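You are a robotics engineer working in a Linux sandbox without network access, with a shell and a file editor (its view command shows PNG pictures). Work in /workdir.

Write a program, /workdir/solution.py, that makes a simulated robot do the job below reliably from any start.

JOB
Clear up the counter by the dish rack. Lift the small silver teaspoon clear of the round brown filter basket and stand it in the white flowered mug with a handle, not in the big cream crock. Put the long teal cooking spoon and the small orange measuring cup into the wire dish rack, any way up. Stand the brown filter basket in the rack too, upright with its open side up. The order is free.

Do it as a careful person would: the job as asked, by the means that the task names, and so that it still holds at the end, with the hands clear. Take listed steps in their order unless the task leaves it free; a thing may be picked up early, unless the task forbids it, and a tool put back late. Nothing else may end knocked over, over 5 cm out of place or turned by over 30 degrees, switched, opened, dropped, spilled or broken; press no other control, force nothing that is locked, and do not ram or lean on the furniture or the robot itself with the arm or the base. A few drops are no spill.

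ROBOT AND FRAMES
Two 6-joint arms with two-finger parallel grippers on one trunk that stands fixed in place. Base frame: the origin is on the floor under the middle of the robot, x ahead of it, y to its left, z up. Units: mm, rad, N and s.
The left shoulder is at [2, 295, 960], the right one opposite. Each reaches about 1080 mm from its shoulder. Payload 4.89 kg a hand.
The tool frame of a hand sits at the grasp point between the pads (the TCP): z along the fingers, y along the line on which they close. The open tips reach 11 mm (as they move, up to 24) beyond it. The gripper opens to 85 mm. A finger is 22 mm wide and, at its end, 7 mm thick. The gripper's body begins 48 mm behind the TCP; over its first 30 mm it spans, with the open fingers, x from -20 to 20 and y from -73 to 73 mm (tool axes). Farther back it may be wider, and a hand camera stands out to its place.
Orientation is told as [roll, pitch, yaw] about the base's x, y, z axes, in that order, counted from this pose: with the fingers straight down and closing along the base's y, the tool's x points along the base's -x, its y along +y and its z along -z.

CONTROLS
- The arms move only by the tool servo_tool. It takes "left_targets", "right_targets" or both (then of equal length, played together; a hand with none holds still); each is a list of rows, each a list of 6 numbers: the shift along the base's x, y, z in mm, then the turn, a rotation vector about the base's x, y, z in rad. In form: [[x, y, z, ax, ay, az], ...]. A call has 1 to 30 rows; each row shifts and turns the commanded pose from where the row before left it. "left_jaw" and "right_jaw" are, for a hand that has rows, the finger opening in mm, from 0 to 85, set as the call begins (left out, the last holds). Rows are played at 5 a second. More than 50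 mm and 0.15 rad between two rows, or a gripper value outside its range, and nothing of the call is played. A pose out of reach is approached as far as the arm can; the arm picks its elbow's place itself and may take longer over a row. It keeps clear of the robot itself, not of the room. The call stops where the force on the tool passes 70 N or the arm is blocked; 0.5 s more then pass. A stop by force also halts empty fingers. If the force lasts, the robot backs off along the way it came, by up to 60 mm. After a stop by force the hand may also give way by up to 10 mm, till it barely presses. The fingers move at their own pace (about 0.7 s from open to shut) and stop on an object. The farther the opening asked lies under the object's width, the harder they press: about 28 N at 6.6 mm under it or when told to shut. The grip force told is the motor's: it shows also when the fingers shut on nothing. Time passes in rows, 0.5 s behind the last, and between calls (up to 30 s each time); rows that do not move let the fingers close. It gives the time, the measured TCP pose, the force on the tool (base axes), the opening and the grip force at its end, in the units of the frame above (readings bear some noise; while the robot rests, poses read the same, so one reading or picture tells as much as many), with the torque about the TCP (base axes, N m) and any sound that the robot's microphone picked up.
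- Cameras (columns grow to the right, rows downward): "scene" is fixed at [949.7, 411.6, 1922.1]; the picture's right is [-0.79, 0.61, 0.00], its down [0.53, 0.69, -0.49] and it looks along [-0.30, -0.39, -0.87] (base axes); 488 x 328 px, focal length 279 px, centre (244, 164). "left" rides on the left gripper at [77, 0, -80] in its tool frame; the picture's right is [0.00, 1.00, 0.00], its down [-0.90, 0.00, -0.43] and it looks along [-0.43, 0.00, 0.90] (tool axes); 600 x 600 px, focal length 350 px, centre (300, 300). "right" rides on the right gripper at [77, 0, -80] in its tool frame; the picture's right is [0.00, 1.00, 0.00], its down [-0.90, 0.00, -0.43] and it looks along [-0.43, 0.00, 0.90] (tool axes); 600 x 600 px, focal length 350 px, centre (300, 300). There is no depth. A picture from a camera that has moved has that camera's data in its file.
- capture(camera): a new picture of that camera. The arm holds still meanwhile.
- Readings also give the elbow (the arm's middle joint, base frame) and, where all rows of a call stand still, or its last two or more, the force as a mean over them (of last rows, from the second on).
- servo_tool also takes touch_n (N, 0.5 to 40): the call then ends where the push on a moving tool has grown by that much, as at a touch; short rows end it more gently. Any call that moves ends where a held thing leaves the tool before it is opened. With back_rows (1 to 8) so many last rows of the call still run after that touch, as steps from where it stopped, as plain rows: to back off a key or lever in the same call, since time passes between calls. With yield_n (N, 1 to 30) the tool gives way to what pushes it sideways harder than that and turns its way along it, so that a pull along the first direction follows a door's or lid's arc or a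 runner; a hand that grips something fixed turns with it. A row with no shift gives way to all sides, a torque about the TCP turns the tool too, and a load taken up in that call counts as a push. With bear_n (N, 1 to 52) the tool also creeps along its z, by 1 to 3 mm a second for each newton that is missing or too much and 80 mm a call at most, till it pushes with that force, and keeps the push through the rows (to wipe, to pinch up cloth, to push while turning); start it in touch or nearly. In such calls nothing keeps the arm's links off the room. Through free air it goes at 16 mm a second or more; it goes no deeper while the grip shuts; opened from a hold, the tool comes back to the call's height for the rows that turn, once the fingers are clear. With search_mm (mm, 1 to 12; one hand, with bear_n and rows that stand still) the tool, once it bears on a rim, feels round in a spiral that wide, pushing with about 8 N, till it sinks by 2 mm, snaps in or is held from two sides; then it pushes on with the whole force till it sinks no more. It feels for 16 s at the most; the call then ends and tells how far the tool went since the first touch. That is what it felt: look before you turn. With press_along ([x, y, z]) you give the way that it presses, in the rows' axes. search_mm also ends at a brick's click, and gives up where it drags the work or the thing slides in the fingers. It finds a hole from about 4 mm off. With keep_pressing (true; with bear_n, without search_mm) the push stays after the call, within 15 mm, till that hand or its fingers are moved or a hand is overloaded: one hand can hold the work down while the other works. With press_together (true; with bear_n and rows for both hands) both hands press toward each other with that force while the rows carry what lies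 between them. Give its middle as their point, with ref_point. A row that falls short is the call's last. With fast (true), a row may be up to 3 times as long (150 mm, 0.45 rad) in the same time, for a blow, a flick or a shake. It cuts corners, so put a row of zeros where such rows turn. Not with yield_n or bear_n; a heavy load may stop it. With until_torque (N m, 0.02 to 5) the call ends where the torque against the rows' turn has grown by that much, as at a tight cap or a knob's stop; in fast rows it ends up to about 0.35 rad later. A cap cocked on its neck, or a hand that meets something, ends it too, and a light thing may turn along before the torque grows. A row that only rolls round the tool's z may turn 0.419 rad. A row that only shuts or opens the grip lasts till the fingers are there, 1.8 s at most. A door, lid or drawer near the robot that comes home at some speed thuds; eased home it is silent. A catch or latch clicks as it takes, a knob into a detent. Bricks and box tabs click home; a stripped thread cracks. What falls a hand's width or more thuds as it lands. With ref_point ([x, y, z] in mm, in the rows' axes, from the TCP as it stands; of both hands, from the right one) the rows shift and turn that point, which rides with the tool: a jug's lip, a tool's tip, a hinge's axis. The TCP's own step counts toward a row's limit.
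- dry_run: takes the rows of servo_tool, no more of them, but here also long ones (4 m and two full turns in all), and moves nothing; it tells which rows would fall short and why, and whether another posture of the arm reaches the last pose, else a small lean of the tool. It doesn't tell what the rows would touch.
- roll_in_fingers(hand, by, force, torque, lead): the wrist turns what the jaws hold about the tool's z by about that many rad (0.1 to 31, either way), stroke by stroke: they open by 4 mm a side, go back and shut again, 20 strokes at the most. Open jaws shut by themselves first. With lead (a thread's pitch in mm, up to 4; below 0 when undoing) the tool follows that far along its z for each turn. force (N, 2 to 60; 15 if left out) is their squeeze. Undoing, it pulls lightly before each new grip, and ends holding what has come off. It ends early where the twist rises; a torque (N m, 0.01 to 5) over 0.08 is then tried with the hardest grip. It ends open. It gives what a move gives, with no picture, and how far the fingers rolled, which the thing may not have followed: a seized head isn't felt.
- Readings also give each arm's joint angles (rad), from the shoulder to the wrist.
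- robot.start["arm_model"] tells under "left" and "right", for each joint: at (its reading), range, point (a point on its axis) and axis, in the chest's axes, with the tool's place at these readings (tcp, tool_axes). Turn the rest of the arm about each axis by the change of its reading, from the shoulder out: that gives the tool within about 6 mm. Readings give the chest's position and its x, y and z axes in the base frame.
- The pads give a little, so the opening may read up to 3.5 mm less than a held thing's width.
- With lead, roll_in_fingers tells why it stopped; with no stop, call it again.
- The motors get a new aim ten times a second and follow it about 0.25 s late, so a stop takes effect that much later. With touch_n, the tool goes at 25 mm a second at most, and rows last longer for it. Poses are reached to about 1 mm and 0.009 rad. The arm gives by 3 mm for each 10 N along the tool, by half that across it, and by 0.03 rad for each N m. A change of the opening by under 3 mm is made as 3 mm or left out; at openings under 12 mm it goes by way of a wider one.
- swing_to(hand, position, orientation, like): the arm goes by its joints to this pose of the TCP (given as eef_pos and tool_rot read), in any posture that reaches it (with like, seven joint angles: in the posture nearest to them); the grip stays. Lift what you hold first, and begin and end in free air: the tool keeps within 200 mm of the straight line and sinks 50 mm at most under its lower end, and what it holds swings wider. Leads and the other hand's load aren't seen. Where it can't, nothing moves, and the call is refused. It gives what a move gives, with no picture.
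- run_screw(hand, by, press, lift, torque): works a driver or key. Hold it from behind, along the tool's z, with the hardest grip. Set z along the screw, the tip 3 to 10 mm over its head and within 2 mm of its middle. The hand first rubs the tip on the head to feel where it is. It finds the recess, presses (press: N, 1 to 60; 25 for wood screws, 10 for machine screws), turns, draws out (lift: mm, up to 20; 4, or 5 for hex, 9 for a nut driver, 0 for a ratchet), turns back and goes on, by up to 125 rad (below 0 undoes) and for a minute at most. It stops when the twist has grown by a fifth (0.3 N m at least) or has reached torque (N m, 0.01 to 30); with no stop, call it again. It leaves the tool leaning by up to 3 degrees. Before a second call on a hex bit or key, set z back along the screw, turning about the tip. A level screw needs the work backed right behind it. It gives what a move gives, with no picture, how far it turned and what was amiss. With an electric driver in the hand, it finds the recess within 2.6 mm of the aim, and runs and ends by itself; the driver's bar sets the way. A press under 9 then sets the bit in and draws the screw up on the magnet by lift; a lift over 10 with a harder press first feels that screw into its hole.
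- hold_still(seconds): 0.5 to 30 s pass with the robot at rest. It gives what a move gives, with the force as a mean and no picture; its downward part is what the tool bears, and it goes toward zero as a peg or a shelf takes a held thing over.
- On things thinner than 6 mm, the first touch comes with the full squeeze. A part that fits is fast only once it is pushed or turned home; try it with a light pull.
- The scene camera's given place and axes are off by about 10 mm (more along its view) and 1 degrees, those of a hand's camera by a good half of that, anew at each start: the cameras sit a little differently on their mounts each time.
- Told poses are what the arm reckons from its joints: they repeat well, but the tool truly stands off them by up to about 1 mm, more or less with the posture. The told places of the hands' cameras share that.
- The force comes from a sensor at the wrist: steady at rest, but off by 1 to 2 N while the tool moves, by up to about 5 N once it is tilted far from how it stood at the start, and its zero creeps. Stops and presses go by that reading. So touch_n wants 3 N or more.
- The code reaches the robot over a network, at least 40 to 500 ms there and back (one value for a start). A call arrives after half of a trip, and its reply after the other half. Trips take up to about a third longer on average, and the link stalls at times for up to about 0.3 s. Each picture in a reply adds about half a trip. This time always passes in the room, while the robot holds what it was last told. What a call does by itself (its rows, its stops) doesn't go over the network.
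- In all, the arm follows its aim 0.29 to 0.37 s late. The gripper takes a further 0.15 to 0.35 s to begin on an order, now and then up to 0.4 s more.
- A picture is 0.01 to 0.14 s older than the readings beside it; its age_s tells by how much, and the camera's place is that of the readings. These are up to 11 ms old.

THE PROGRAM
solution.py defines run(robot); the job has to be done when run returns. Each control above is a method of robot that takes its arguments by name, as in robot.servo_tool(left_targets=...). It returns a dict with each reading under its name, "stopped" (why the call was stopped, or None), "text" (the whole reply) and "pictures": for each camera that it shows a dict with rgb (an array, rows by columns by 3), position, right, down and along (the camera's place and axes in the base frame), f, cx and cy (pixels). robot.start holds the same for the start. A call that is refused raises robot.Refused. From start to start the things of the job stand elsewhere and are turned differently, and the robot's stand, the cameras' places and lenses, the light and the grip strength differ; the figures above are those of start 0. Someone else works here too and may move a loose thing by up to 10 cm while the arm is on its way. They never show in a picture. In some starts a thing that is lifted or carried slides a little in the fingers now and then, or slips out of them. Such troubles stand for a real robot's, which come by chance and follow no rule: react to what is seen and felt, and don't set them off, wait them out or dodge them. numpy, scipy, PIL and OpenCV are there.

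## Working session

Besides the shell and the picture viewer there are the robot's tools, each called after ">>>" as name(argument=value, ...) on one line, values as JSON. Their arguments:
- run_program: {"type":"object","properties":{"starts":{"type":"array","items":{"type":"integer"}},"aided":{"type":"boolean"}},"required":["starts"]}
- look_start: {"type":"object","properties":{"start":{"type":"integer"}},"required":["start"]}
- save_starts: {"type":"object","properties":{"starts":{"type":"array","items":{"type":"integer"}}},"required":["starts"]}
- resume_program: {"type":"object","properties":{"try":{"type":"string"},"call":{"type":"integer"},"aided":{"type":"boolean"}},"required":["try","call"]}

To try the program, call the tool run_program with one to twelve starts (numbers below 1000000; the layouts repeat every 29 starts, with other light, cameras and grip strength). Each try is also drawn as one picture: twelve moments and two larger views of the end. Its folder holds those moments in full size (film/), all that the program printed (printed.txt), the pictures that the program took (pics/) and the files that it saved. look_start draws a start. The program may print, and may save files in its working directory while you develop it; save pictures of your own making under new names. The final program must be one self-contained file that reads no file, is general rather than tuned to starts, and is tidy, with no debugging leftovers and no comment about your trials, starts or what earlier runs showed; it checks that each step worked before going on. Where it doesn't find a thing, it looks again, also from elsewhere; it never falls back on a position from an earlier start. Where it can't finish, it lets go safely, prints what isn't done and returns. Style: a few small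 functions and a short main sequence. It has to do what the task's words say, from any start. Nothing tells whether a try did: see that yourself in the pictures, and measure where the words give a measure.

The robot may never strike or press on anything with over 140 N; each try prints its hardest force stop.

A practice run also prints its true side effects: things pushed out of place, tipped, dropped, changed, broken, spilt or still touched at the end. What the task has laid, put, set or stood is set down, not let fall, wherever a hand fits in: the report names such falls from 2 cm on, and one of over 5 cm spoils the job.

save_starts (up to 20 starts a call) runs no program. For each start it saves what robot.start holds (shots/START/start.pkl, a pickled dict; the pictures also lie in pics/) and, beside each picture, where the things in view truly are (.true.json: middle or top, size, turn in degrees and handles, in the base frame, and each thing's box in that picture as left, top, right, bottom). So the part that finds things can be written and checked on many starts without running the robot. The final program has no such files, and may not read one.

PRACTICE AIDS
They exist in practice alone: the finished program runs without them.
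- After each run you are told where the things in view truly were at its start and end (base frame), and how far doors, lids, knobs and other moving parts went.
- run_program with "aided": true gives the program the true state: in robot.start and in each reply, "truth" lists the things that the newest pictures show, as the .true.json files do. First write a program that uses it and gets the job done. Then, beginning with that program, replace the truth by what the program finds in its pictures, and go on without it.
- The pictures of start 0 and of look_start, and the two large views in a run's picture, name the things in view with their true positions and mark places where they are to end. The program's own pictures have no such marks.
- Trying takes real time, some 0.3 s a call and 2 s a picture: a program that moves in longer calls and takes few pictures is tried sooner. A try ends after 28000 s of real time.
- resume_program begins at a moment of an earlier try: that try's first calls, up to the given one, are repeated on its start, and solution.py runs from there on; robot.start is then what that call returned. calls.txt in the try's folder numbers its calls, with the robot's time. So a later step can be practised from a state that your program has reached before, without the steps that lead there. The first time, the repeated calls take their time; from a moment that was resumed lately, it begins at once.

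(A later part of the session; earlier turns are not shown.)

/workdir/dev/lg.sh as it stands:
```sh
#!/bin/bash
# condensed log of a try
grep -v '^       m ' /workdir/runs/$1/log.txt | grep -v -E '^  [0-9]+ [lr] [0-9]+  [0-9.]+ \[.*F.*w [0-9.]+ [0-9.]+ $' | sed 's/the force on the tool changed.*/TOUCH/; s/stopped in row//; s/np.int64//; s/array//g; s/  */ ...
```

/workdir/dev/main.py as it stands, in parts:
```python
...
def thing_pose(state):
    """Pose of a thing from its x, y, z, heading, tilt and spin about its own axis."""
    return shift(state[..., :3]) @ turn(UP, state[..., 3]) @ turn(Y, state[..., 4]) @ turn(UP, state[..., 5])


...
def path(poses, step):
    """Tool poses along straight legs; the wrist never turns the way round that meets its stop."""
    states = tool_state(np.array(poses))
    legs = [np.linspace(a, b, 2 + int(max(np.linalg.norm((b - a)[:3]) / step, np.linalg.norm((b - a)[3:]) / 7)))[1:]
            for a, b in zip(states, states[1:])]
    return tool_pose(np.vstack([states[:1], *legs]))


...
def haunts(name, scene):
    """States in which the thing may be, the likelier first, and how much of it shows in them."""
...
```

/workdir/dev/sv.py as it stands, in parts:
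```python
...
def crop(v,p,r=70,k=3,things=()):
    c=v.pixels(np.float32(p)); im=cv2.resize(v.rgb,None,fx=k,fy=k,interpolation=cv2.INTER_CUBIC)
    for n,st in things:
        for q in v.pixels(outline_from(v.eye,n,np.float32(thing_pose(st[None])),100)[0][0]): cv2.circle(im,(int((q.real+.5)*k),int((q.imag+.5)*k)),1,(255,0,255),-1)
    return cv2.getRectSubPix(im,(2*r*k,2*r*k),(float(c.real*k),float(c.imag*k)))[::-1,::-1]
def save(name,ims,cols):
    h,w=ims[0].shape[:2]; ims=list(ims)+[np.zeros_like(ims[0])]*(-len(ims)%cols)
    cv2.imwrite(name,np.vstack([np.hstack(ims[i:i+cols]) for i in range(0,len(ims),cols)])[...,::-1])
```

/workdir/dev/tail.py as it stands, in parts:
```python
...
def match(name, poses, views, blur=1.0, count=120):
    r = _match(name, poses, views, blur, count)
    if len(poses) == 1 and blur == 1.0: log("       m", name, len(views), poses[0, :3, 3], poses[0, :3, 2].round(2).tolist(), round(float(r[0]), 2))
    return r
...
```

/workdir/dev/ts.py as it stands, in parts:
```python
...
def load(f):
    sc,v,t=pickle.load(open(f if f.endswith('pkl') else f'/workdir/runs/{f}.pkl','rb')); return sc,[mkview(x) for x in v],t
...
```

>>> resume_program(try="runs/014_start101", call=135, aided=true)

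```text
start 101: the program ran to its end; ended at 397 s after 2 calls; force stops 0; side effects: cooking spoon is still touched; picture: runs/015_start101/film.png
truly, at the start (base frame, mm): teaspoon middle [860.0, -91.0, 969.0], turned 180.0 degrees; mug middle [725.0, -396.0, 948.0], turned -172.0 degrees; cooking spoon middle [695.0, 147.0, 911.0], turned -177.0 degrees; dish rack top [905.0, 185.0, 911.0], turned 180.0 degrees; coffee filter basket middle [860.0, -90.0, 933.0], turned 180.0 degrees; quarter cup measure middle [714.0, -154.0, 918.0], turned 5.0 degrees
truly, at the end (base frame, mm): teaspoon middle [860.0, -91.0, 969.0], turned 180.0 degrees; mug middle [725.0, -396.0, 948.0], turned -172.0 degrees; cooking spoon middle [908.0, 259.0, 947.0], turned -98.0 degrees; dish rack top [917.0, 233.0, 911.0], turned 180.0 degrees; coffee filter basket middle [860.0, -90.0, 933.0], turned 180.0 degrees; quarter cup measure middle [927.0, 220.0, 930.0], turned 110.0 degrees; dish rack middle [957.0, 233.0, 962.0], turned 180.0 degrees; drain board middle [920.0, 203.0, 908.0], turned 180.0 degrees; frying pan middle [1144.0, 192.0, 1092.0], turned -28.0 degrees; sponge caddy middle [1165.0, 510.0, 938.0], turned -180.0 degrees; peppercorns jar middle [665.0, -570.0, 943.0], turned -150.0 degrees
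truly, parts that move: glass cupboard left door turns from 0 (shut) to 95 (open) degrees: 0 at the start, 0 to 0 on the way, 0 at the end; towel drawer slides from 0 (shut) to 402 (open) mm: -0 at the start, -0 to -0 on the way, -0 at the end
[904.3, 259.3, 952.0] [1.2, -0.5, 1.8] [0.066, 0.908, 0.0, 0.775, 1.805, 1.695, 0.059]
teaspoon [860.0, -91.0, 969.0] 180.0 0
mug [725.0, -396.0, 948.0] -172.0 0
cooking spoon [908.0, 259.0, 947.0] -98.0 36
dish rack None 180.0 None
coffee filter basket [860.0, -90.0, 933.0] 180.0 0
quarter cup measure [927.0, 220.0, 930.0] 110.0 0
dish rack [957.0, 233.0, 962.0] 180.0 0
drain board [920.0, 203.0, 908.0] 180.0 0
frying pan [1144.0, 192.0, 1092.0] -28.0 63
sponge caddy [1165.0, 510.0, 938.0] -180.0 0
peppercorns jar [665.0, -570.0, 943.0] -150.0 1
teaspoon [860.0, -91.0, 969.0] 180.0 0
mug [725.0, -396.0, 948.0] -172.0 0
cooking spoon [908.0, 259.0, 947.0] -98.0 36
dish rack None 180.0 None
coffee filter basket [860.0, -90.0, 933.0] 180.0 0
quarter cup measure [927.0, 220.0, 930.0] 110.0 0
dish rack [957.0, 233.0, 962.0] 180.0 0
drain board [920.0, 203.0, 908.0] 180.0 0
frying pan [1144.0, 192.0, 1092.0] -28.0 63
sponge caddy [1165.0, 510.0, 938.0] -180.0 0
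peppercorns jar [665.0, -570.0, 943.0] -150.0 1
```

```bash
cd /workdir; cat solution.py; grep -n "round(r\[1\])" dev/tail.py; ls runs/015_start101 runs/015_start101/pics
```

```text
import numpy as np
def run(robot):
    print(robot.start["left_eef_pos"], robot.start["left_contact_force"], robot.start["left_joint angles"])
    r = robot.capture(camera="scene")
    for t in r.get("truth", []): print(t["name"], t.get("centre"), t.get("yaw"), t.get("tilt"))
    r = robot.capture(camera="left")
    for t in r.get("truth", []): print(t["name"], t.get("centre"), t.get("yaw"), t.get("tilt"))
60:_wrap("plan_grasp", lambda r, m, sc: (m.hand.side, m.name, m.goal.final, m.grip.jaw, np.round(r[1]), tool_state(thing_pose(sc[m.name]) @ r[0])))
runs/015_start101:
calls.txt
film
film.png
pics
printed.txt
solution.py

runs/015_start101/pics:
169_scene.json
169_scene.png
170_left.json
170_left.png
```

>>> resume_program(try="runs/014_start101", call=132, aided=true)

```text
start 101: the program ran to its end; ended at 383 s after 2 calls; force stops 0; side effects: cooking spoon is still touched; picture: runs/016_start101/film.png
truly, at the start (base frame, mm): teaspoon middle [860.0, -91.0, 969.0], turned 180.0 degrees; mug middle [725.0, -396.0, 948.0], turned -172.0 degrees; cooking spoon middle [695.0, 147.0, 911.0], turned -177.0 degrees; dish rack top [905.0, 185.0, 911.0], turned 180.0 degrees; coffee filter basket middle [860.0, -90.0, 933.0], turned 180.0 degrees; quarter cup measure middle [714.0, -154.0, 918.0], turned 5.0 degrees
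truly, at the end (base frame, mm): teaspoon middle [860.0, -91.0, 969.0], turned 180.0 degrees; mug middle [725.0, -396.0, 948.0], turned -172.0 degrees; cooking spoon middle [700.0, -48.0, 1066.0], turned -156.0 degrees; dish rack top [905.0, 185.0, 911.0], turned 180.0 degrees; coffee filter basket middle [860.0, -90.0, 933.0], turned 180.0 degrees; quarter cup measure middle [915.0, 173.0, 930.0], turned 110.0 degrees; drain board middle [915.0, 185.0, 908.0], turned 180.0 degrees; dish rack middle [945.0, 185.0, 962.0], turned 180.0 degrees; peppercorns jar middle [665.0, -570.0, 943.0], turned -150.0 degrees; towel drawer middle [914.0, -166.0, 719.0], slid to -0.0 (shut 0.0, open 402.0)
truly, parts that move: glass cupboard left door turns from 0 (shut) to 95 (open) degrees: 0 at the start, 0 to 0 on the way, 0 at the end; towel drawer slides from 0 (shut) to 402 (open) mm: -0 at the start, -0 to -0 on the way, -0 at the end
[700.1, -44.4, 1072.0] [0.3, -0.2, -1.0] [0.459, 0.749, 0.0, 0.712, 1.463, 1.576, -1.026]
teaspoon [860.0, -91.0, 969.0] 180.0 0
mug [725.0, -396.0, 948.0] -172.0 0
cooking spoon [700.0, -48.0, 1066.0] -156.0 70
dish rack None 180.0 None
coffee filter basket [860.0, -90.0, 933.0] 180.0 0
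quarter cup measure [915.0, 173.0, 930.0] 110.0 0
drain board [915.0, 185.0, 908.0] 180.0 0
dish rack [945.0, 185.0, 962.0] 180.0 0
peppercorns jar [665.0, -570.0, 943.0] -150.0 1
towel drawer [914.0, -166.0, 719.0] None None
teaspoon [860.0, -91.0, 969.0] 180.0 0
mug [725.0, -396.0, 948.0] -172.0 0
cooking spoon [700.0, -48.0, 1066.0] -156.0 70
dish rack None 180.0 None
coffee filter basket [860.0, -90.0, 933.0] 180.0 0
quarter cup measure [915.0, 173.0, 930.0] 110.0 0
drain board [915.0, 185.0, 908.0] 180.0 0
dish rack [945.0, 185.0, 962.0] 180.0 0
peppercorns jar [665.0, -570.0, 943.0] -150.0 1
towel drawer [914.0, -166.0, 719.0] None None
```

```bash
cd /workdir; ls runs/016_start101/pics; python3 -c "
from PIL import Image
import glob
fs=sorted(glob.glob('runs/016_start101/pics/*.png'))[-2:]+sorted(glob.glob('runs/015_start101/pics/*.png'))[-2:]
o=Image.new('RGB',(1500,1200))
for i,f in enumerate(fs):
    m=Image.open(f).convert('RGB')
    if 'scene' in f: m=m.resize((893,600),Image.LANCZOS); o.paste(m,(0,(i//2)*600))
    else: o.paste(m,(900,(i//2)*600))
o.save('/tmp/a.png')
"
```

```text
166_scene.json
166_scene.png
167_left.json
167_left.png
```

View /tmp/a.png

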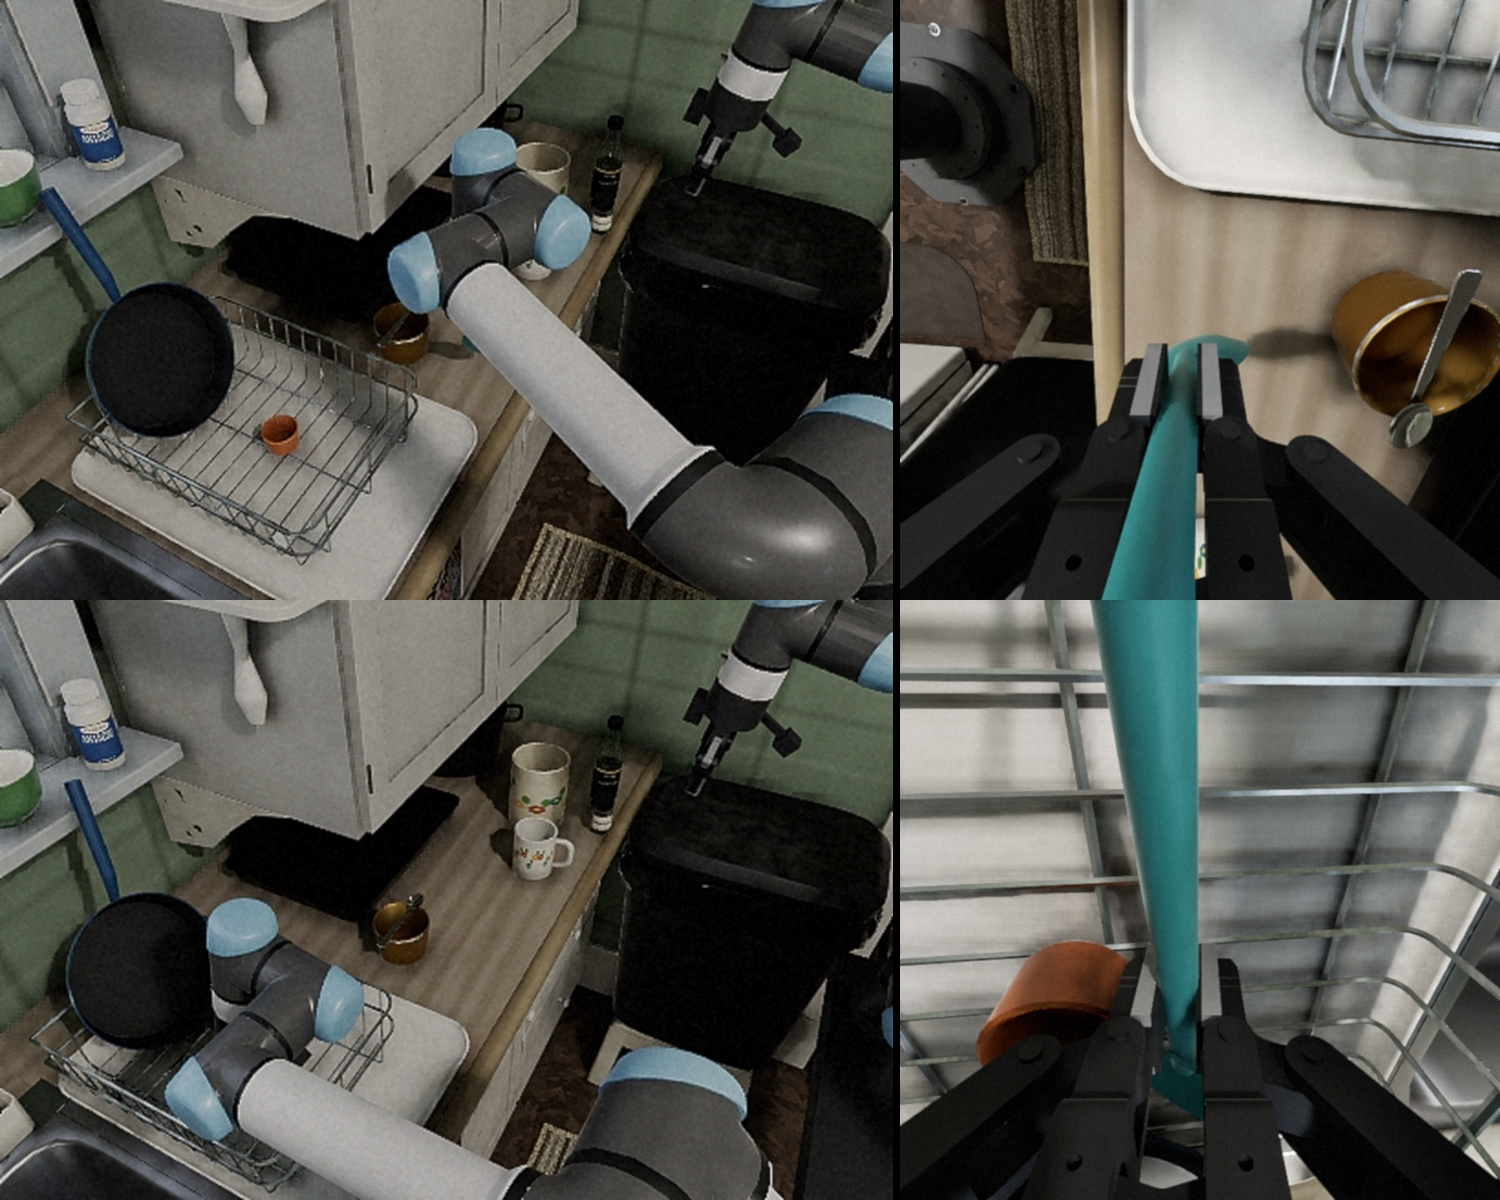

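```bash
cd /workdir; dev/lg.sh 014_start103 | grep -v -E "^ (dish rack|mug|measuring cup|cooking spoon) " | grep -v -E "_jaw': (76|21|26|30)\}" | awk '/survey #7/{f=1} f' | cut -c1-150
```

```text
survey #7 6 views
 filter basket [ 810.8 -190.9 934.3 191. -0.1 180. ] 0.56 true [810.0, -190.0, 933.0] yaw 180.0 tilt 0
 teaspoon [ 809.6 -191.2 969.2 89.7 90.9 175.5] 0.40 true [810.0, -191.0, 969.0] yaw 180.0 tilt 0 t 21.1
plan_grasp ('left', 'cooking spoon', True, 21, 79, ([ 652.5, -143.6, 929.2, 1.7, -1.5, -84.1])) t 7.9
 127 l 14 {'touch_n': 7} 421.7 [ 651.8 -143.4 975. 1.5 -1.5 -84. ] F [-0.3, -0.2, -0.3] w 20.9 0.0 
saved close 8
look_closely (([-0.3, -0.3, 0.5]), ' true [651.0, -134.0, 918.0] yaw -174.0 tilt 8') t 0.3
 129 l 23 {'touch_n': 4} 428.1 [ 652.1 -143.7 932. 2.1 -1.5 -84. ] F [-0.4, -0.4, 0.0] w 20.9 0.0 
 131 l 1 {'left_jaw': 0} 431.1 [ 651.8 -143.7 929.6 2.1 -1.5 -84. ] F [-0.4, -0.3, -0.1] w 11.6 34.1 
pick_up [-1.2 -0.2 0.1] t 0.4
plan_place [853.9 159.3 921.7 6.3 -6.1 0.1] t 1.3
 134 l 13 {'touch_n': 7} 444.8 [854.5 159.1 967.4 6.4 -6. -0.1] F [-0.7, 0.0, -0.9] w 11.6 34.5 
 135 l 30 {'touch_n': 4} 449.1 [854.4 159. 938.5 6.4 -6. -0.1] F [-0.8, 0.0, 1.7] w 11.6 34.8 17 (left hand): TOUCH
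set_down t 0.1
survey #9 6 views
 filter basket [ 810.9 -190.7 934.2 -141.3 0.9 180. ] 0.57 true [810.0, -190.0, 933.0] yaw 180.0 tilt 0
 teaspoon [ 809.1 -192.5 970.4 90.7 89.7 176.3] 0.41 true [810.0, -191.0, 969.0] yaw 180.0 tilt 0 t 20.9
plan_grasp ('right', 'teaspoon', True, 26, 21, ([ 806.8, -127.9, 982.5, -7.8, -7.3, 90.2])) t 6.8
 156 r 8 {'touch_n': 7} 523.6 [ 802.1 -122.4 1027.3 -7.8 -7.3 90. ] F [-0.1, 0.6, 0.6] w 26.4 0.0 
saved close 10
look_closely (([ 2.2, 1.9, -2.6]), ' true [810.0, -191.0, 969.0] yaw 180.0 tilt 0') t 0.3
 158 r 24 {'touch_n': 4} 530.2 [ 808.9 -126.7 981.5 -7.7 -7.4 90.5] F [0.4, 1.0, -0.8] w 26.4 0.0 
 160 r 1 {'right_jaw': 0} 533.4 [ 809. -126.7 980.6 -7.6 -7.4 90.5] F [0.2, 1.1, -0.8] w 14.5 34.5 
pick_up [-0.3 -0.1 -0.7] t 0.4
plan_place [ 649.5 -417.9 1035.4 -9. -63.2 -10.2] t 3.0
 163 r 1 {'right_jaw': 28.5} 542.5 [ 787. -128.1 1062.1 -8. -7.1 90.1] F [0.7, 0.0, -0.6] w 28.7 0.0 
 164 r 1 {'right_jaw': 0} 544.3 [ 787. -128.1 1062.1 -8. -7.1 90.1] F [0.5, 0.1, -0.6] w 0.0 27.9 
INJECTED teaspoon 0 36
survey #11 12 views
 filter basket [ 810.7 -190.7 934.6 -155. 1.2 180. ] 0.66 true [810.0, -190.0, 933.0] yaw 180.0 tilt 0 t 49.9
plan_grasp ('right', 'filter basket', True, 30, 48, ([ 779.3, -157.6, 966.9, 7. , -8.1, 42.8])) t 5.0
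 196 r 9 {'touch_n': 7} 666.8 [ 773.3 -162.6 1010.6 6.9 -8.2 43.1] F [-0.3, 0.5, 0.1] w 29.9 0.1 
saved close 12
look_closely TROUBLE it is no longer where it was
pick_up TROUBLE it is no longer where it was
survey #13 6 views
 filter basket [ 836. -241.8 934.9 -214.9 0.2 180. ] 0.71 true [835.0, -241.0, 933.0] yaw 180.0 tilt 0
 teaspoon [ 751.4 -206.2 899.8 69.1 87. 172. ] 0.32 true [751.0, -205.0, 903.0] yaw -20.0 tilt 177 t 28.9
plan_grasp ('right', 'teaspoon', True, 26, 15, ([ 772.3, -147.1, 915. , -1.9, -7.8, 68.7])) t 7.6
 216 r 16 {'touch_n': 7} 738.7 [ 771.6 -147. 961.1 -2. -7.8 68.7] F [0.1, 1.0, 0.0] w 26.1 0.0 
saved close 14
look_closely (([ 1.2, 0.6, -1.7]), ' true [751.0, -205.0, 903.0] yaw -20.0 tilt 177') t 0.2
 218 r 24 {'touch_n': 4} 744.3 [ 773.1 -146.5 925.9 -2. -7.8 68.7] F [0.3, 0.7, 1.3] w 26.1 0.0 21 (right hand): TOUCH
 220 r 1 {'right_jaw': 0} 747.3 [ 773.5 -146.6 927. -2.1 -8. 68.7] F [-0.3, 0.9, 5.5] w 0.0 24.8 
pick_up TROUBLE the fingers did not get hold of it
survey #15 6 views
 filter basket [ 836. -241.8 934.7 -217.2 0.8 180. ] 0.71 true [835.0, -241.0, 933.0] yaw 180.0 tilt 0
 teaspoon [ 749.7 -205.6 899.4 72.6 87. 172. ] 0.32 true [748.0, -204.0, 903.0] yaw -18.0 tilt 177 t 26.5
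plan_grasp ('right', 'teaspoon', True, 26, 15, ([ 767. , -145.4, 914.6, -0.6, -7.3, 72.3])) t 7.3
 240 r 16 {'touch_n': 7} 820.5 [ 766.6 -145.5 959.5 -0.6 -7.3 72.5] F [0.4, 0.4, -0.1] w 26.1 0.0 
saved close 16
look_closely (([-0.7, 0.3, 1.2]), ' true [748.0, -204.0, 903.0] yaw -18.0 tilt 177') t 0.2
 242 r 22 {'touch_n': 4} 826.1 [ 766.4 -145.9 926.1 -0.6 -7.3 72.5] F [-0.1, 0.9, 0.7] w 26.1 0.0 20 (right hand): TOUCH
 244 r 1 {'right_jaw': 0} 828.9 [ 766.4 -145.5 927.1 -0.6 -7.4 72.5] F [0.1, 1.6, 6.0] w 0.0 25.0 
pick_up TROUBLE the fingers did not get hold of it
survey #17 6 views
 filter basket [ 835.9 -241.4 934.7 -148.2 -0.2 180. ] 0.71 true [835.0, -241.0, 933.0] yaw 180.0 tilt 0
 teaspoon [ 745. -203.9 900.6 75.4 87. 172. ] 0.31 true [743.0, -202.0, 903.0] yaw -16.0 tilt 177 t 28.3
plan_grasp ('right', 'teaspoon', True, 26, 16, ([ 759.3, -143.2, 915.8, 0.8, -7.6, 75.1])) t 7.5
 264 r 15 {'touch_n': 7} 902.6 [ 759.3 -143.3 961.3 0.8 -7.6 75. ] F [-0.1, 0.1, 0.3] w 26.1 0.0 
saved close 18
look_closely (([-1. , 0.3, 2.2]), ' true [743.0, -202.0, 903.0] yaw -16.0 tilt 177') t 0.2
 266 r 22 {'touch_n': 4} 908.5 [ 759. -143.3 926.3 0.8 -7.4 75. ] F [0.8, 1.2, 1.5] w 26.1 0.0 22 (right hand): TOUCH
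 268 r 1 {'right_jaw': 0} 912.6 [ 758.8 -143.1 926.9 0.6 -8.2 75. ] F [-1.0, 0.4, 5.7] w 0.0 25.1 
pick_up TROUBLE the fingers did not get hold of it
survey #19 6 views
 filter basket [ 835.6 -241.5 935.1 24. 0.2 180. ] 0.71 true [835.0, -241.0, 933.0] yaw 180.0 tilt 0
 teaspoon [ 750.1 -205.5 899.4 66. 87. 178.2] 0.32 true [749.0, -204.0, 903.0] yaw -24.0 tilt 177 t 28.5
plan_grasp ('right', 'teaspoon', True, 26, 15, ([ 774.8, -148.2, 914.6, 0.6, -4.8, 65.8])) t 7.8
 288 r 17 {'touch_n': 7} 986.8 [ 774. -148.2 959.8 0.6 -4.9 65.7] F [0.6, 0.0, 1.1] w 26.1 0.0 
saved close 20
look_closely (([ 0.6, 1.7, -1.4]), ' true [749.0, -204.0, 903.0] yaw -24.0 tilt 177') t 0.2
 290 r 23 {'touch_n': 4} 992.4 [ 775.9 -145.6 925.5 0.7 -4.8 66. ] F [0.8, 0.3, 1.5] w 26.1 0.1 21 (right hand): TOUCH
 292 r 1 {'right_jaw': 0} 995.7 [ 775.8 -145.3 925.4 0.7 -4.9 66. ] F [-0.2, 1.0, 4.5] w 13.9 34.9 
pick_up [11.1 0.2 1.9] t 0.4
plan_place [ 639. -413.5 1039.6 9.1 -69.8 8.4] t 2.8
saved overmug 21
check_over_mug (([69.2, -3.5, 16.9]), ([64.8, 0.9, 23.6]), ([65.2, 0.9, 19.6])) t 2.2
plan_place [ 636.6 -405.8 1041.1 28. -70.8 22.6] t 2.7
 300 r 13 {'touch_n': 7} 1025.8 [ 636.9 -405.6 1086.4 28. -70.7 22.5] F [2.3, 3.3, 1.2] w 13.9 35.0 
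 301 r 30 {'touch_n': 4} 1031.9 [ 636.6 -405.5 1038.6 28. -70.7 22.6] F [1.9, 3.3, 2.3] w 13.9 34.8 27 (right hand): TOUCH
set_down t 0.1
survey #22 6 views
 filter basket [ 835.8 -241.7 934.9 -217.2 1.1 180. ] 0.71 true [835.0, -241.0, 933.0] yaw 180.0 tilt 0
 teaspoon [ 644.8 -405.4 970.2 24.8 23.4 41.5] 0.38 true [645.0, -404.0, 969.0] yaw -25.0 tilt 108 t 19.9
plan_grasp ('right', 'filter basket', True, 30, 54, ([ 800. , -212.5, 966.5, 19.2, -17. , 51. ])) t 5.1
 322 r 9 {'touch_n': 7} 1102.7 [ 799.8 -212.3 1011.9 19.3 -17.1 50.9] F [0.5, 1.5, 1.3] w 30.4 0.1 
saved close 23
look_closely (([-0. , 0.2, -0.3]), ' true [835.0, -241.0, 933.0] yaw 180.0 tilt 0') t 0.4
 324 r 23 {'touch_n': 4} 1109.2 [ 799.7 -212.6 968.2 18.8 -17. 50.9] F [0.6, 1.4, 1.5] w 30.4 0.0 
 326 r 1 {'right_jaw': 0} 1112.6 [ 800. -212.8 967.7 18.5 -17.3 51.2] F [2.0, 0.6, 2.7] w 6.4 34.4 
pick_up [ 0.3 -0.4 0.5] t 0.5
plan_place [773.8 69.5 977.5 -0.5 -25.2 0.5] t 1.7
 329 r 1 {'right_jaw': 20.1} 1121.9 [ 752.6 -135. 1114.9 14.1 -19. 37.2] F [0.8, 0.8, 1.1] w 20.0 0.0 heard: thud
 330 r 1 {'right_jaw': 0} 1123.6 [ 752.6 -135. 1114.8 14.1 -19. 37.2] F [1.0, 0.8, 1.0] w 0.0 28.1 
INJECTED filter basket 8 30
set_down TROUBLE injected drop
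survey #24 6 views
 teaspoon [ 645.1 -405.5 971.5 23.5 24.7 40.9] 0.38 true [645.0, -404.0, 969.0] yaw -25.0 tilt 108
 filter basket [ 785.3 -167.3 934.7 81.8 -1. 180. ] 0.65 true [785.0, -166.0, 933.0] yaw 150.0 tilt 0 t 21.4
plan_grasp ('right', 'filter basket', True, 30, 47, ([ 760.5, -129.7, 967.8, 3.8, -4.6, 32.9])) t 5.3
 348 r 9 {'touch_n': 7} 1191.3 [ 756.8 -133. 1012.4 4. -4.8 32.8] F [1.5, -0.3, -0.1] w 29.9 0.0 
saved close 25
look_closely (([-0. , 0.3, -0.3]), ' true [785.0, -166.0, 933.0] yaw 150.0 tilt 0') t 0.5
 350 r 23 {'touch_n': 4} 1198.0 [ 761.1 -128.9 968.8 3.7 -4.6 33.3] F [1.4, -0.1, 0.1] w 29.9 0.0 
 352 r 1 {'right_jaw': 0} 1201.1 [ 761.6 -129.8 971. 2.7 -5.4 33.3] F [2.1, -1.3, 4.4] w 5.5 33.4 
pick_up [0.2 1.2 2.5] t 0.6
plan_place [755.6 63.9 979.5 1.2 -5.4 27. ] t 1.8
 355 r 13 {'touch_n': 7} 1214.9 [ 755.5 63.7 1024.2 1.1 -5.5 26.7] F [1.8, -0.3, -1.4] w 5.2 32.5 
 356 r 30 {'touch_n': 4} 1220.5 [756. 64.5 983.6 1. -5.7 27.2] F [1.3, 0.1, -0.7] w 5.2 32.8 24 (right hand): TOUCH
set_down t 0.1
survey #26 6 views
 teaspoon [ 645.1 -405.1 969.7 24. 23.7 40.6] 0.42 true [645.0, -404.0, 969.0] yaw -25.0 tilt 108
 filter basket [778.5 24.6 946.6 70.5 0.9 180. ] 0.52 true [778.0, 26.0, 945.0] yaw 147.0 tilt 0 t 21.2
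```

```bash
cd /workdir; for r in 104 106 107; do echo == $r; dev/lg.sh 014_start$r | grep -E "survey #|teaspoon|filter basket|TROUBLE|INJ|TOUCH|plan_place|over_mug|pick_up" | cut -c1-150 | awk '/survey #7/{f=1} f'; done
```

```text
== 104
survey #7 6 views
 filter basket [ 860.3 -191.8 932.9 -133.3 1.5 180. ] 0.54 true [860.0, -190.0, 933.0] yaw 180.0 tilt 0
 teaspoon [ 859.5 -193.2 968.1 90. 90.4 172. ] 0.37 true [860.0, -191.0, 969.0] yaw 180.0 tilt 0 t 21.3
pick_up [-0.3 -0.3 0.7] t 0.4
plan_place [905. 151.7 922.6 1.9 -7.2 6.4] t 1.3
 135 l 30 {'touch_n': 4} 390.5 [905. 151.9 937.6 1.9 -7.4 6.5] F [0.7, 0.6, 0.2] w 11.5 28.8 18 (left hand): TOUCH
survey #9 6 views
 filter basket [ 860.5 -191.9 932.8 -161.4 1.7 180. ] 0.54 true [860.0, -190.0, 933.0] yaw 180.0 tilt 0
 teaspoon [ 859.5 -193.5 968.1 90.1 90.2 173.6] 0.40 true [860.0, -191.0, 969.0] yaw 180.0 tilt 0 t 20.5
plan_grasp ('right', 'teaspoon', True, 26, 17, ([ 857.9, -128.1, 979.6, -11.7, -7.2, 89.4])) t 7.6
pick_up [-0.1 -0.1 -0.3] t 0.4
plan_place [ 727.3 -470.3 1036.8 -3. -60.7 -2.3] t 3.0
INJECTED teaspoon 0 40
survey #11 6 views
 filter basket [ 860.2 -191.8 933.3 -132.1 0.3 180. ] 0.58 true [860.0, -190.0, 933.0] yaw 180.0 tilt 0
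 teaspoon [ 877. -192.4 948.6 -11.8 54.6 -9.3] 0.32 true [880.0, -192.0, 947.0] yaw -102.0 tilt 145 t 21.8
== 106
survey #7 6 views
 filter basket [ 910.2 -142.1 932.7 121.3 -0.5 180. ] 0.53 true [910.0, -140.0, 933.0] yaw 180.0 tilt 0
 teaspoon [ 909.4 -143. 969.2 91.6 89.3 176.1] 0.33 true [910.0, -142.0, 969.0] yaw 180.0 tilt 0 t 20.8
pick_up [-1.4 0.4 -0.7] t 0.5
plan_place [944. 207.2 921.4 4.8 -10.3 2.7] t 1.4
 135 l 30 {'touch_n': 4} 451.9 [944.6 207.3 937.8 4.8 -9.8 2.8] F [-0.2, -0.3, 0.0] w 11.6 29.9 18 (left hand): TOUCH
survey #9 6 views
 filter basket [ 910.5 -142.4 932.6 -144.6 0.4 180. ] 0.52 true [910.0, -140.0, 933.0] yaw 180.0 tilt 0
 teaspoon [ 909.9 -143.5 969.1 91.1 89.6 176.4] 0.31 true [910.0, -142.0, 969.0] yaw 180.0 tilt 0 t 22.0
plan_grasp ('right', 'teaspoon', True, 26, 42, ([905.5, -80.4, 981. , -0.6, -15.6, 90.9])) t 7.6
pick_up [-2.6 1.1 1.6] t 0.4
plan_place [ 857.8 -377.4 1035.8 -21.2 -67.9 -14.4] t 2.9
INJECTED teaspoon 11 33
survey #11 12 views
 filter basket [ 910.1 -142.2 932.9 -145.4 0.3 180. ] 0.60 true [910.0, -140.0, 933.0] yaw 180.0 tilt 0 t 51.3
plan_grasp ('right', 'filter basket', True, 30, 55, ([ 874.1, -114.3, 965.4, 23.7, -18.6, 52.1])) t 8.2
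 198 r 23 {'touch_n': 4} 684.0 [ 874.5 -114. 991.2 23.9 -18.5 52. ] F [1.6, -0.5, 1.5] w 30.0 0.1 14 (right hand): TOUCH
pick_up TROUBLE the fingers did not get hold of it
survey #13 6 views
 filter basket [ 847.3 -146.3 932.9 -110.8 0.8 180. ] 0.61 true [847.0, -145.0, 933.0] yaw -176.0 tilt 0
 teaspoon [ 923.8 -200.3 903.9 20.8 91.6 188. ] 0.29 true [924.0, -199.0, 904.0] yaw 111.0 tilt 0 t 26.2
== 107
survey #7 6 views
 filter basket [ 860.9 -92.1 931.5 -133.2 1.8 180. ] 0.52 true [860.0, -90.0, 933.0] yaw 180.0 tilt 0
 teaspoon [859.3 -93.4 967.6 90.4 90.2 173.1] 0.36 true [860.0, -92.0, 969.0] yaw 180.0 tilt 0 t 22.0
pick_up [-0.6 0.5 0.4] t 0.5
plan_place [901.2 256.2 922.2 4.3 -7.3 3.5] t 1.4
 135 l 30 {'touch_n': 4} 399.7 [901.8 257.1 938. 4. -7.5 3.5] F [1.1, 0.8, 1.4] w 11.5 38.8 18 (left hand): TOUCH
survey #9 6 views
 filter basket [ 861. -92.1 931.6 -132.6 1. 180. ] 0.53 true [860.0, -90.0, 933.0] yaw 180.0 tilt 0
 teaspoon [860.1 -93.4 966.6 90.1 90.2 173. ] 0.38 true [860.0, -92.0, 969.0] yaw 180.0 tilt 0 t 21.8
plan_grasp ('right', 'teaspoon', True, 26, 23, ([857.3, -29.5, 978. , -4.1, -12.7, 89.7])) t 7.3
pick_up [-1.8 0.2 -1.2] t 0.4
plan_place [ 726.9 -347.9 1034. -22.3 -64.7 -17.3] t 2.6
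INJECTED teaspoon 9 37
survey #11 6 views
 filter basket [ 860.6 -91.8 932.2 -131.5 -0.5 180. ] 0.61 true [860.0, -90.0, 933.0] yaw 180.0 tilt 0
 teaspoon [ 880.8 -194.7 902.6 4.1 91.8 188. ] 0.36 true [882.0, -193.0, 904.0] yaw 94.0 tilt 0 t 28.8
```

```bash
cd /workdir; cat dev/sim.py dev/ts.py dev/ts4.py dev/ed.py dev/sv.py; cat dev/why.py | head -30
```

```text
"kinematic dry test of the planner over layouts"
import sys,time,os; sys.path.insert(0,'/workdir/dev')
import util, data, main
from main import *
np.set_printoptions(precision=0,suppress=True,linewidth=220)
def scene_of(s):
    T=util.truth(s); o=util.off(s)
    return {RACK:np.r_[o[:2]+[945,135],900,0,0,0],MUG:np.r_[data.mugc(T['mug'])[:2],947.5,T['mug']['yaw'],0,0],
      BASKET:np.r_[T['coffee filter basket']['centre'][:2],932.5,0,0,0],CUP:np.r_[T['quarter cup measure']['centre'][:2],917.5,0,0,0],
      SPOON:np.r_[T['cooking spoon']['centre'],93,90,180],TEASPOON:np.r_[T['teaspoon']['centre'][:2],966.5,90,90,180]}
class Rb: 
    def __init__(s,n): s.start=util.start(n)
def worst(h,room,route,jaw,load=None): return room.strain(h,path(route,12)[1:],jaw,load).max()
def step(H,n,sc,o):
    t=time.time(); m,g=plan_move(H,n,sc); h=m.hand; j=m.grip.jaw; P=thing_pose(sc[n])@g; full,rest=Room(sc),Room(sc,n,m.goal.height); G=plan_place(m,rest,g); L=load_of(n,g)
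    print('  ',n[:8],h.side[0],'FINAL' if m.goal.final else 'aside',j,tool_state(P)-o,tool_state(G)-o,np.array([full.strain(h,P,j),rest.strain(h,G,j,L)]),end=' ')
    r1=way_out(h,full,P,j); r2=way_out(h,rest,P,m.grip.widths[1],L); r3=way_out(h,rest,G,j,L)
    print(np.array([worst(h,full,r1,j),worst(h,rest,r2,m.grip.widths[1],L),worst(h,rest,r3,j,L),min(worst(h,rest,[r2[-1],d@r2[-1],d@r3[-1],r3[-1]],j,L) for d in [shift([-b,0,u]) for b in (0,60,140) for u in (0,50)])]),round(time.time()-t))
    Q=G@np.linalg.inv(g); sc[n]=np.r_[Q[:3,3],Rotation.from_matrix(Q[:3,:3]).as_euler('ZYZ',degrees=True)]
    if n==SPOON and not m.goal.final: sc[n][2]=916
    return m.goal.final
if __name__=='__main__':
  for s in map(int,sys.argv[1:]):
    sc=scene_of(s); rb=Rb(s); H=[Hand(rb,'left'),Hand(rb,'right')]; o=np.r_[util.off(s),0,0,0]
    print(s,o[:2])
    for n in [n for n in JOB if n[:2] in os.environ.get('N','co me te fi')]:
        try:
            for k in range(3):
                if step(H,n,sc,o): break
        except Trouble as e: print('TROUBLE',n,e)
"teaspoon dataset"
import sys,pickle,glob; sys.path.insert(0,'/workdir/dev')
from sv import *
def load(f):
    sc,v,t=pickle.load(open(f if f.endswith('pkl') else f'/workdir/runs/{f}.pkl','rb')); return sc,[mkview(x) for x in v],t
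def seeds_near(T,n=6000):
    c=np.array(T['centre']); st=np.c_[c+rng.normal(0,2.5,(n,3)),rng.uniform(-180,180,n),90-T['tilt']+rng.normal(0,2,n),rng.uniform(0,360,n)]
    return st
import sys,os,time; sys.path.insert(0,'/workdir/dev')
from ts import *
for f in sys.argv[1:]:
    sc,v,t=load(f); T=t.get(TEASPOON)
    if not T: continue
    row=''; t0=time.time()
    for k,(st,sh) in enumerate(haunts(TEASPOON,sc)):
        if k>2 and not os.environ.get('ALL'): break
        state,score=fit(TEASPOON,st,v); d=np.linalg.norm(state[:3]-T['centre']); row+=f" {score:.2f}{'*' if d<12 else ' '}"+(str(state[:4].round()) if k>2 else '')
    print(f.replace('runs/','').replace('.pkl',''),row,T['centre'],T['tilt'],round(time.time()-t0))
s=open('/workdir/dev/main.py').read()
def rep(a,b,new):
    global s
    i=s.index(a); j=s.index(b,i) if b else len(s); s=s[:i]+new+s[j:]
def sub(a,b):
    global s
    assert s.count(a)==1,(a,s.count(a)); s=s.replace(a,b)
def done(): open('/workdir/dev/main.py','w').write(s)
"helpers for saved surveys"
import sys,pickle; sys.path.insert(0,'/workdir/dev')
import main; from main import *
np.set_printoptions(precision=1,suppress=True,linewidth=200)
def mkview(t):
    v=View.__new__(View); v.eye,v.axes,v.focal,v.centre,v.rgb=t; v.layers={}
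    if isinstance(v.rgb,bytes): v.rgb=cv2.imdecode(np.frombuffer(v.rgb,np.uint8),1)
    return v
def surveys(d):
    return [(sc,[mkview(t) for t in vs]) for sc,vs in pickle.load(open(f'/workdir/runs/{d}/surveys.pkl','rb'))]
def crop(v,p,r=70,k=3,things=()):
    c=v.pixels(np.float32(p)); im=cv2.resize(v.rgb,None,fx=k,fy=k,interpolation=cv2.INTER_CUBIC)
    for n,st in things:
        for q in v.pixels(outline_from(v.eye,n,np.float32(thing_pose(st[None])),100)[0][0]): cv2.circle(im,(int((q.real+.5)*k),int((q.imag+.5)*k)),1,(255,0,255),-1)
    return cv2.getRectSubPix(im,(2*r*k,2*r*k),(float(c.real*k),float(c.imag*k)))[::-1,::-1]
def save(name,ims,cols):
    h,w=ims[0].shape[:2]; ims=list(ims)+[np.zeros_like(ims[0])]*(-len(ims)%cols)
    cv2.imwrite(name,np.vstack([np.hstack(ims[i:i+cols]) for i in range(0,len(ims),cols)])[...,::-1])
import sys; sys.path.insert(0,'/workdir/dev')
from sim import *
def terms(room,hand,poses,jaw,load=None):
    balls, (arm, spare) = hand_balls(jaw), arm_posture(hand, poses)
    centres = carry(poses, balls[:, :3])
    above = centres[..., 2] - COUNTER + 18 * (balls[:, 3] < 5)
    g=((np.minimum(room.distance(centres), above) - balls[:, 3]) * balls[:, 4])
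    out=[g.min(-1),g.argmin(-1),room.distance(arm).min(axis=-1) - 45, arm[..., 2].min(axis=-1) - COUNTER - 75, spare]
    if load is not None: out.append(0.8*room.distance(carry(poses, load)).min(axis=-1))
    return np.c_[tool_state(poses),np.array(out).T]
if __name__=='__main__':
    s=int(sys.argv[1]); n=[x for x in JOB if x[:2]==sys.argv[2]][0]
    sc=scene_of(s); rb=Rb(s); H=[Hand(rb,'left'),Hand(rb,'right')]
    h=H[n!=SPOON]; g,c=plan_grasp(h,n,sc); P=thing_pose(sc[n])@g; G=plan_place(h,n,sc,g); j=GRIPS[n].jaw; L=load_of(n,g); full,rest=Room(sc),Room(sc,n)
    print(hand_balls(j)[[0,2,9,18,19,20,30,31,32,33,34]])
    for leg in (45,105,150):
      for back in (0,55):
        r=shift([0*UP,45*UP,leg*UP,150*UP-back*X])@G
        print(leg,back); print(terms(rest,h,path(r,25),j,L))
```

```bash
cd /workdir; ALL=1 python3 dev/ts4.py runs/014_start103/survey11.pkl runs/014_start103/survey13.pkl runs/014_start106/survey11.pkl runs/014_start106/survey13.pkl runs/014_start107/survey11.pkl runs/014_start104/survey11.pkl; python3 - <<'E'
import sys; sys.path.insert(0,'/workdir/dev')
from ts import *
ims=[]
for f in ('014_start103/survey11','014_start106/survey11'):
    sc,v,t=load(f); c=t[TEASPOON]['centre']; print(t[TEASPOON])
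    ims+=[crop(w,c,r=55,k=3) for w in (v[2],v[3],v[4],v[5])]
save('/tmp/a.png',ims,4)
E
```

```text
014_start103/survey11  0.15  0.08  0.21  0.17 [ 910. -400.  903.   96.] [751.0, -205.0, 903.0] 177 23
014_start103/survey13  0.10  0.06  0.14  0.32*[ 752. -206.  900.   69.] [751.0, -205.0, 903.0] 177 12
014_start106/survey11  0.11  0.07  0.20  0.18 [ 689. -221.  896.   89.] [924.0, -199.0, 904.0] 0 23
014_start106/survey13  0.06  0.03  0.12  0.29*[ 924. -200.  904.   21.] [924.0, -199.0, 904.0] 0 13
014_start107/survey11  0.08  0.09  0.18  0.36*[ 881. -195.  903.    4.] [882.0, -193.0, 904.0] 0 12
014_start104/survey11  0.07  0.10  0.32* 0.17 [ 638. -239.  896.   89.] [880.0, -192.0, 947.0] 145 12
{'name': 'teaspoon', 'centre': [751.0, -205.0, 903.0], 'size': [28.0, 135.0, 8.0], 'yaw': -20.0, 'tilt': 177, 'foot_top_z': [895.0, 911.0]}
{'name': 'teaspoon', 'centre': [924.0, -199.0, 904.0], 'size': [28.0, 135.0, 8.0], 'yaw': 111.0, 'tilt': 0, 'foot_top_z': [899.0, 909.0]}
```

View /tmp/a.png

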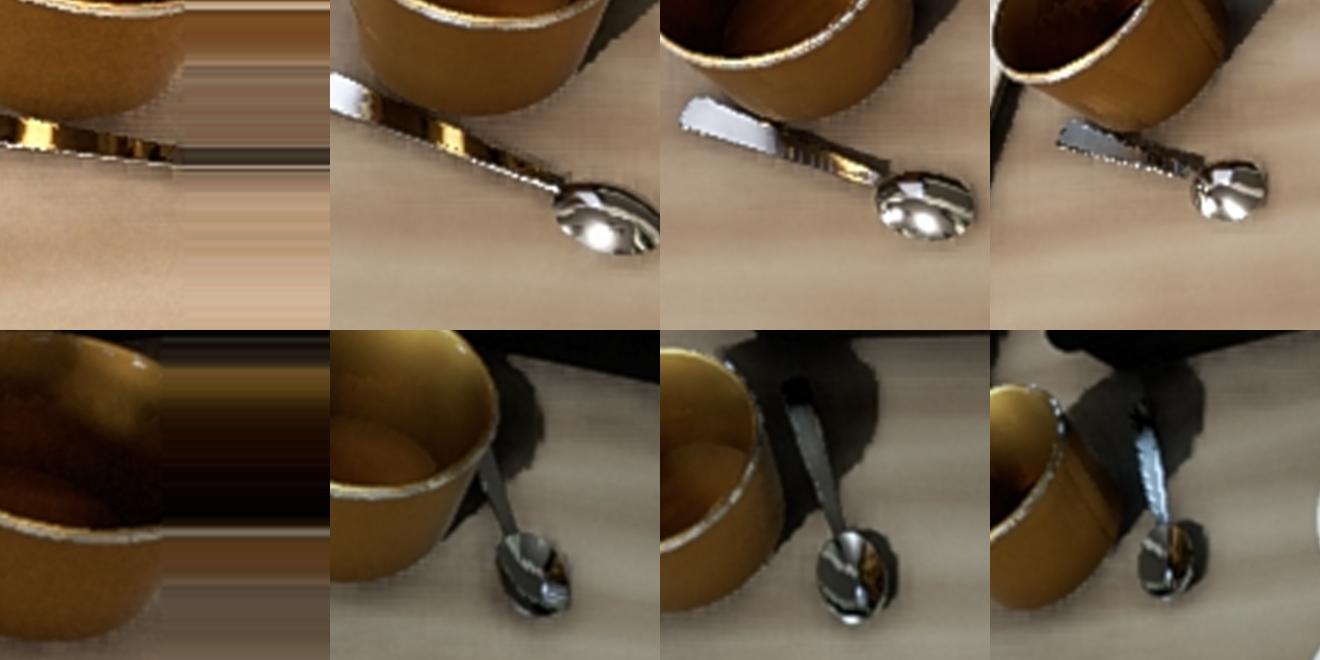

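```bash
cd /workdir; cat > /tmp/t.py <<'E'
import sys; sys.path.insert(0,'/workdir/dev')
from ts import *
for f,tr in (('014_start103/survey11',[751,-205,903,70]),('014_start106/survey11',[924,-199,904,21]),('014_start103/survey13',[751,-205,903,70]),('014_start106/survey13',[924,-199,904,21]),('014_start107/survey11',[882,-193,904,4])):
    sc,v,t=load(f)
    st=np.r_[tr,90,180.]
    for vs in ((v[:6],v[6:],v) if len(v)>6 else (v,)):
        s,score=fit(TEASPOON,st+rng.normal(size=(200,6))*[2,2,0,2,0,0],vs)
        states=list(haunts(TEASPOON,sc))[-1][0]
        co=np.concatenate([match(TEASPOON,thing_pose(p),vs,2.5,28) for p in np.array_split(states,50)])
        o=np.argsort(-co); near=(np.linalg.norm(states[o,:2]-st[:2],axis=1)<10)&(np.abs((states[o,3]-st[3]+180)%360-180)<12)
        print(f,len(vs),s,round(score,2),'rank',np.nonzero(near)[0][:4],co[o][near][:2].round(2).tolist(),co[o][[0,100,1000]].round(2).tolist(),'true coarse',match(TEASPOON,thing_pose(s[None]),vs,2.5,28)[0].round(2),match(TEASPOON,thing_pose(s[None]),vs,1.5,120)[0].round(2),[round(float(match(TEASPOON,thing_pose(s[None]),[w])[0]),2) for w in vs[:6]])
E
python3 /tmp/t.py
```

```text
014_start103/survey11 6 [ 751.6 -208.4  902.6   71.2   87.   172. ] 0.21 rank [ 45  94 118 485] [0.12, 0.11] [0.17, 0.11, 0.08] true coarse 0.17 0.2 [0.0, 0.05, 0.25, 0.21, 0.37, 0.25]
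014_start103/survey11 6 [ 751.1 -208.4  903.5   72.    87.   172. ] 0.17 rank [144 295 651 660] [0.11, 0.11] [0.15, 0.12, 0.09] true coarse 0.14 0.16 [0.04, 0.04, 0.22, 0.18, 0.31, 0.15]
014_start103/survey11 12 [ 751.5 -208.7  902.9   71.6   87.   172. ] 0.19 rank [ 12 129 231 304] [0.13, 0.11] [0.14, 0.11, 0.08] true coarse 0.15 0.18 [0.0, 0.07, 0.25, 0.21, 0.36, 0.25]
014_start106/survey11 6 [ 924.8 -199.9  903.7   21.    91.2  187.4] 0.15 rank [410 690 723 800] [0.08, 0.07] [0.16, 0.1, 0.07] true coarse 0.12 0.14 [0.06, 0.0, 0.0, 0.12, 0.28, 0.25]
014_start106/survey11 6 [ 925.8 -199.6  901.5   22.6   90.2  188. ] 0.15 rank [ 277  806 1131 1291] [0.08, 0.07] [0.14, 0.1, 0.07] true coarse 0.12 0.14 [0.13, 0.0, 0.0, 0.11, 0.27, 0.26]
014_start106/survey11 12 [ 924.9 -199.9  903.5   21.    90.9  188. ] 0.15 rank [373 397 623 765] [0.08, 0.08] [0.14, 0.1, 0.07] true coarse 0.12 0.14 [0.07, 0.0, 0.0, 0.11, 0.27, 0.25]
014_start103/survey13 6 [ 751.5 -206.1  899.8   69.1   87.   172. ] 0.32 rank [ 0  1  8 20] [0.2, 0.19] [0.2, 0.11, 0.07] true coarse 0.27 0.3 [0.17, 0.2, 0.29, 0.42, 0.49, 0.18]
014_start106/survey13 6 [ 923.9 -200.2  903.9   20.8   91.5  188. ] 0.29 rank [  0   3   7 174] [0.16, 0.14] [0.16, 0.11, 0.08] true coarse 0.18 0.25 [0.11, 0.13, 0.09, 0.33, 0.35, 0.41]
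014_start107/survey11 6 [ 880.8 -194.6  902.5    4.    91.7  188. ] 0.36 rank [ 0  1  2 11] [0.18, 0.17] [0.18, 0.09, 0.06] true coarse 0.22 0.3 [0.0, 0.12, 0.12, 0.51, 0.46, 0.4]
```

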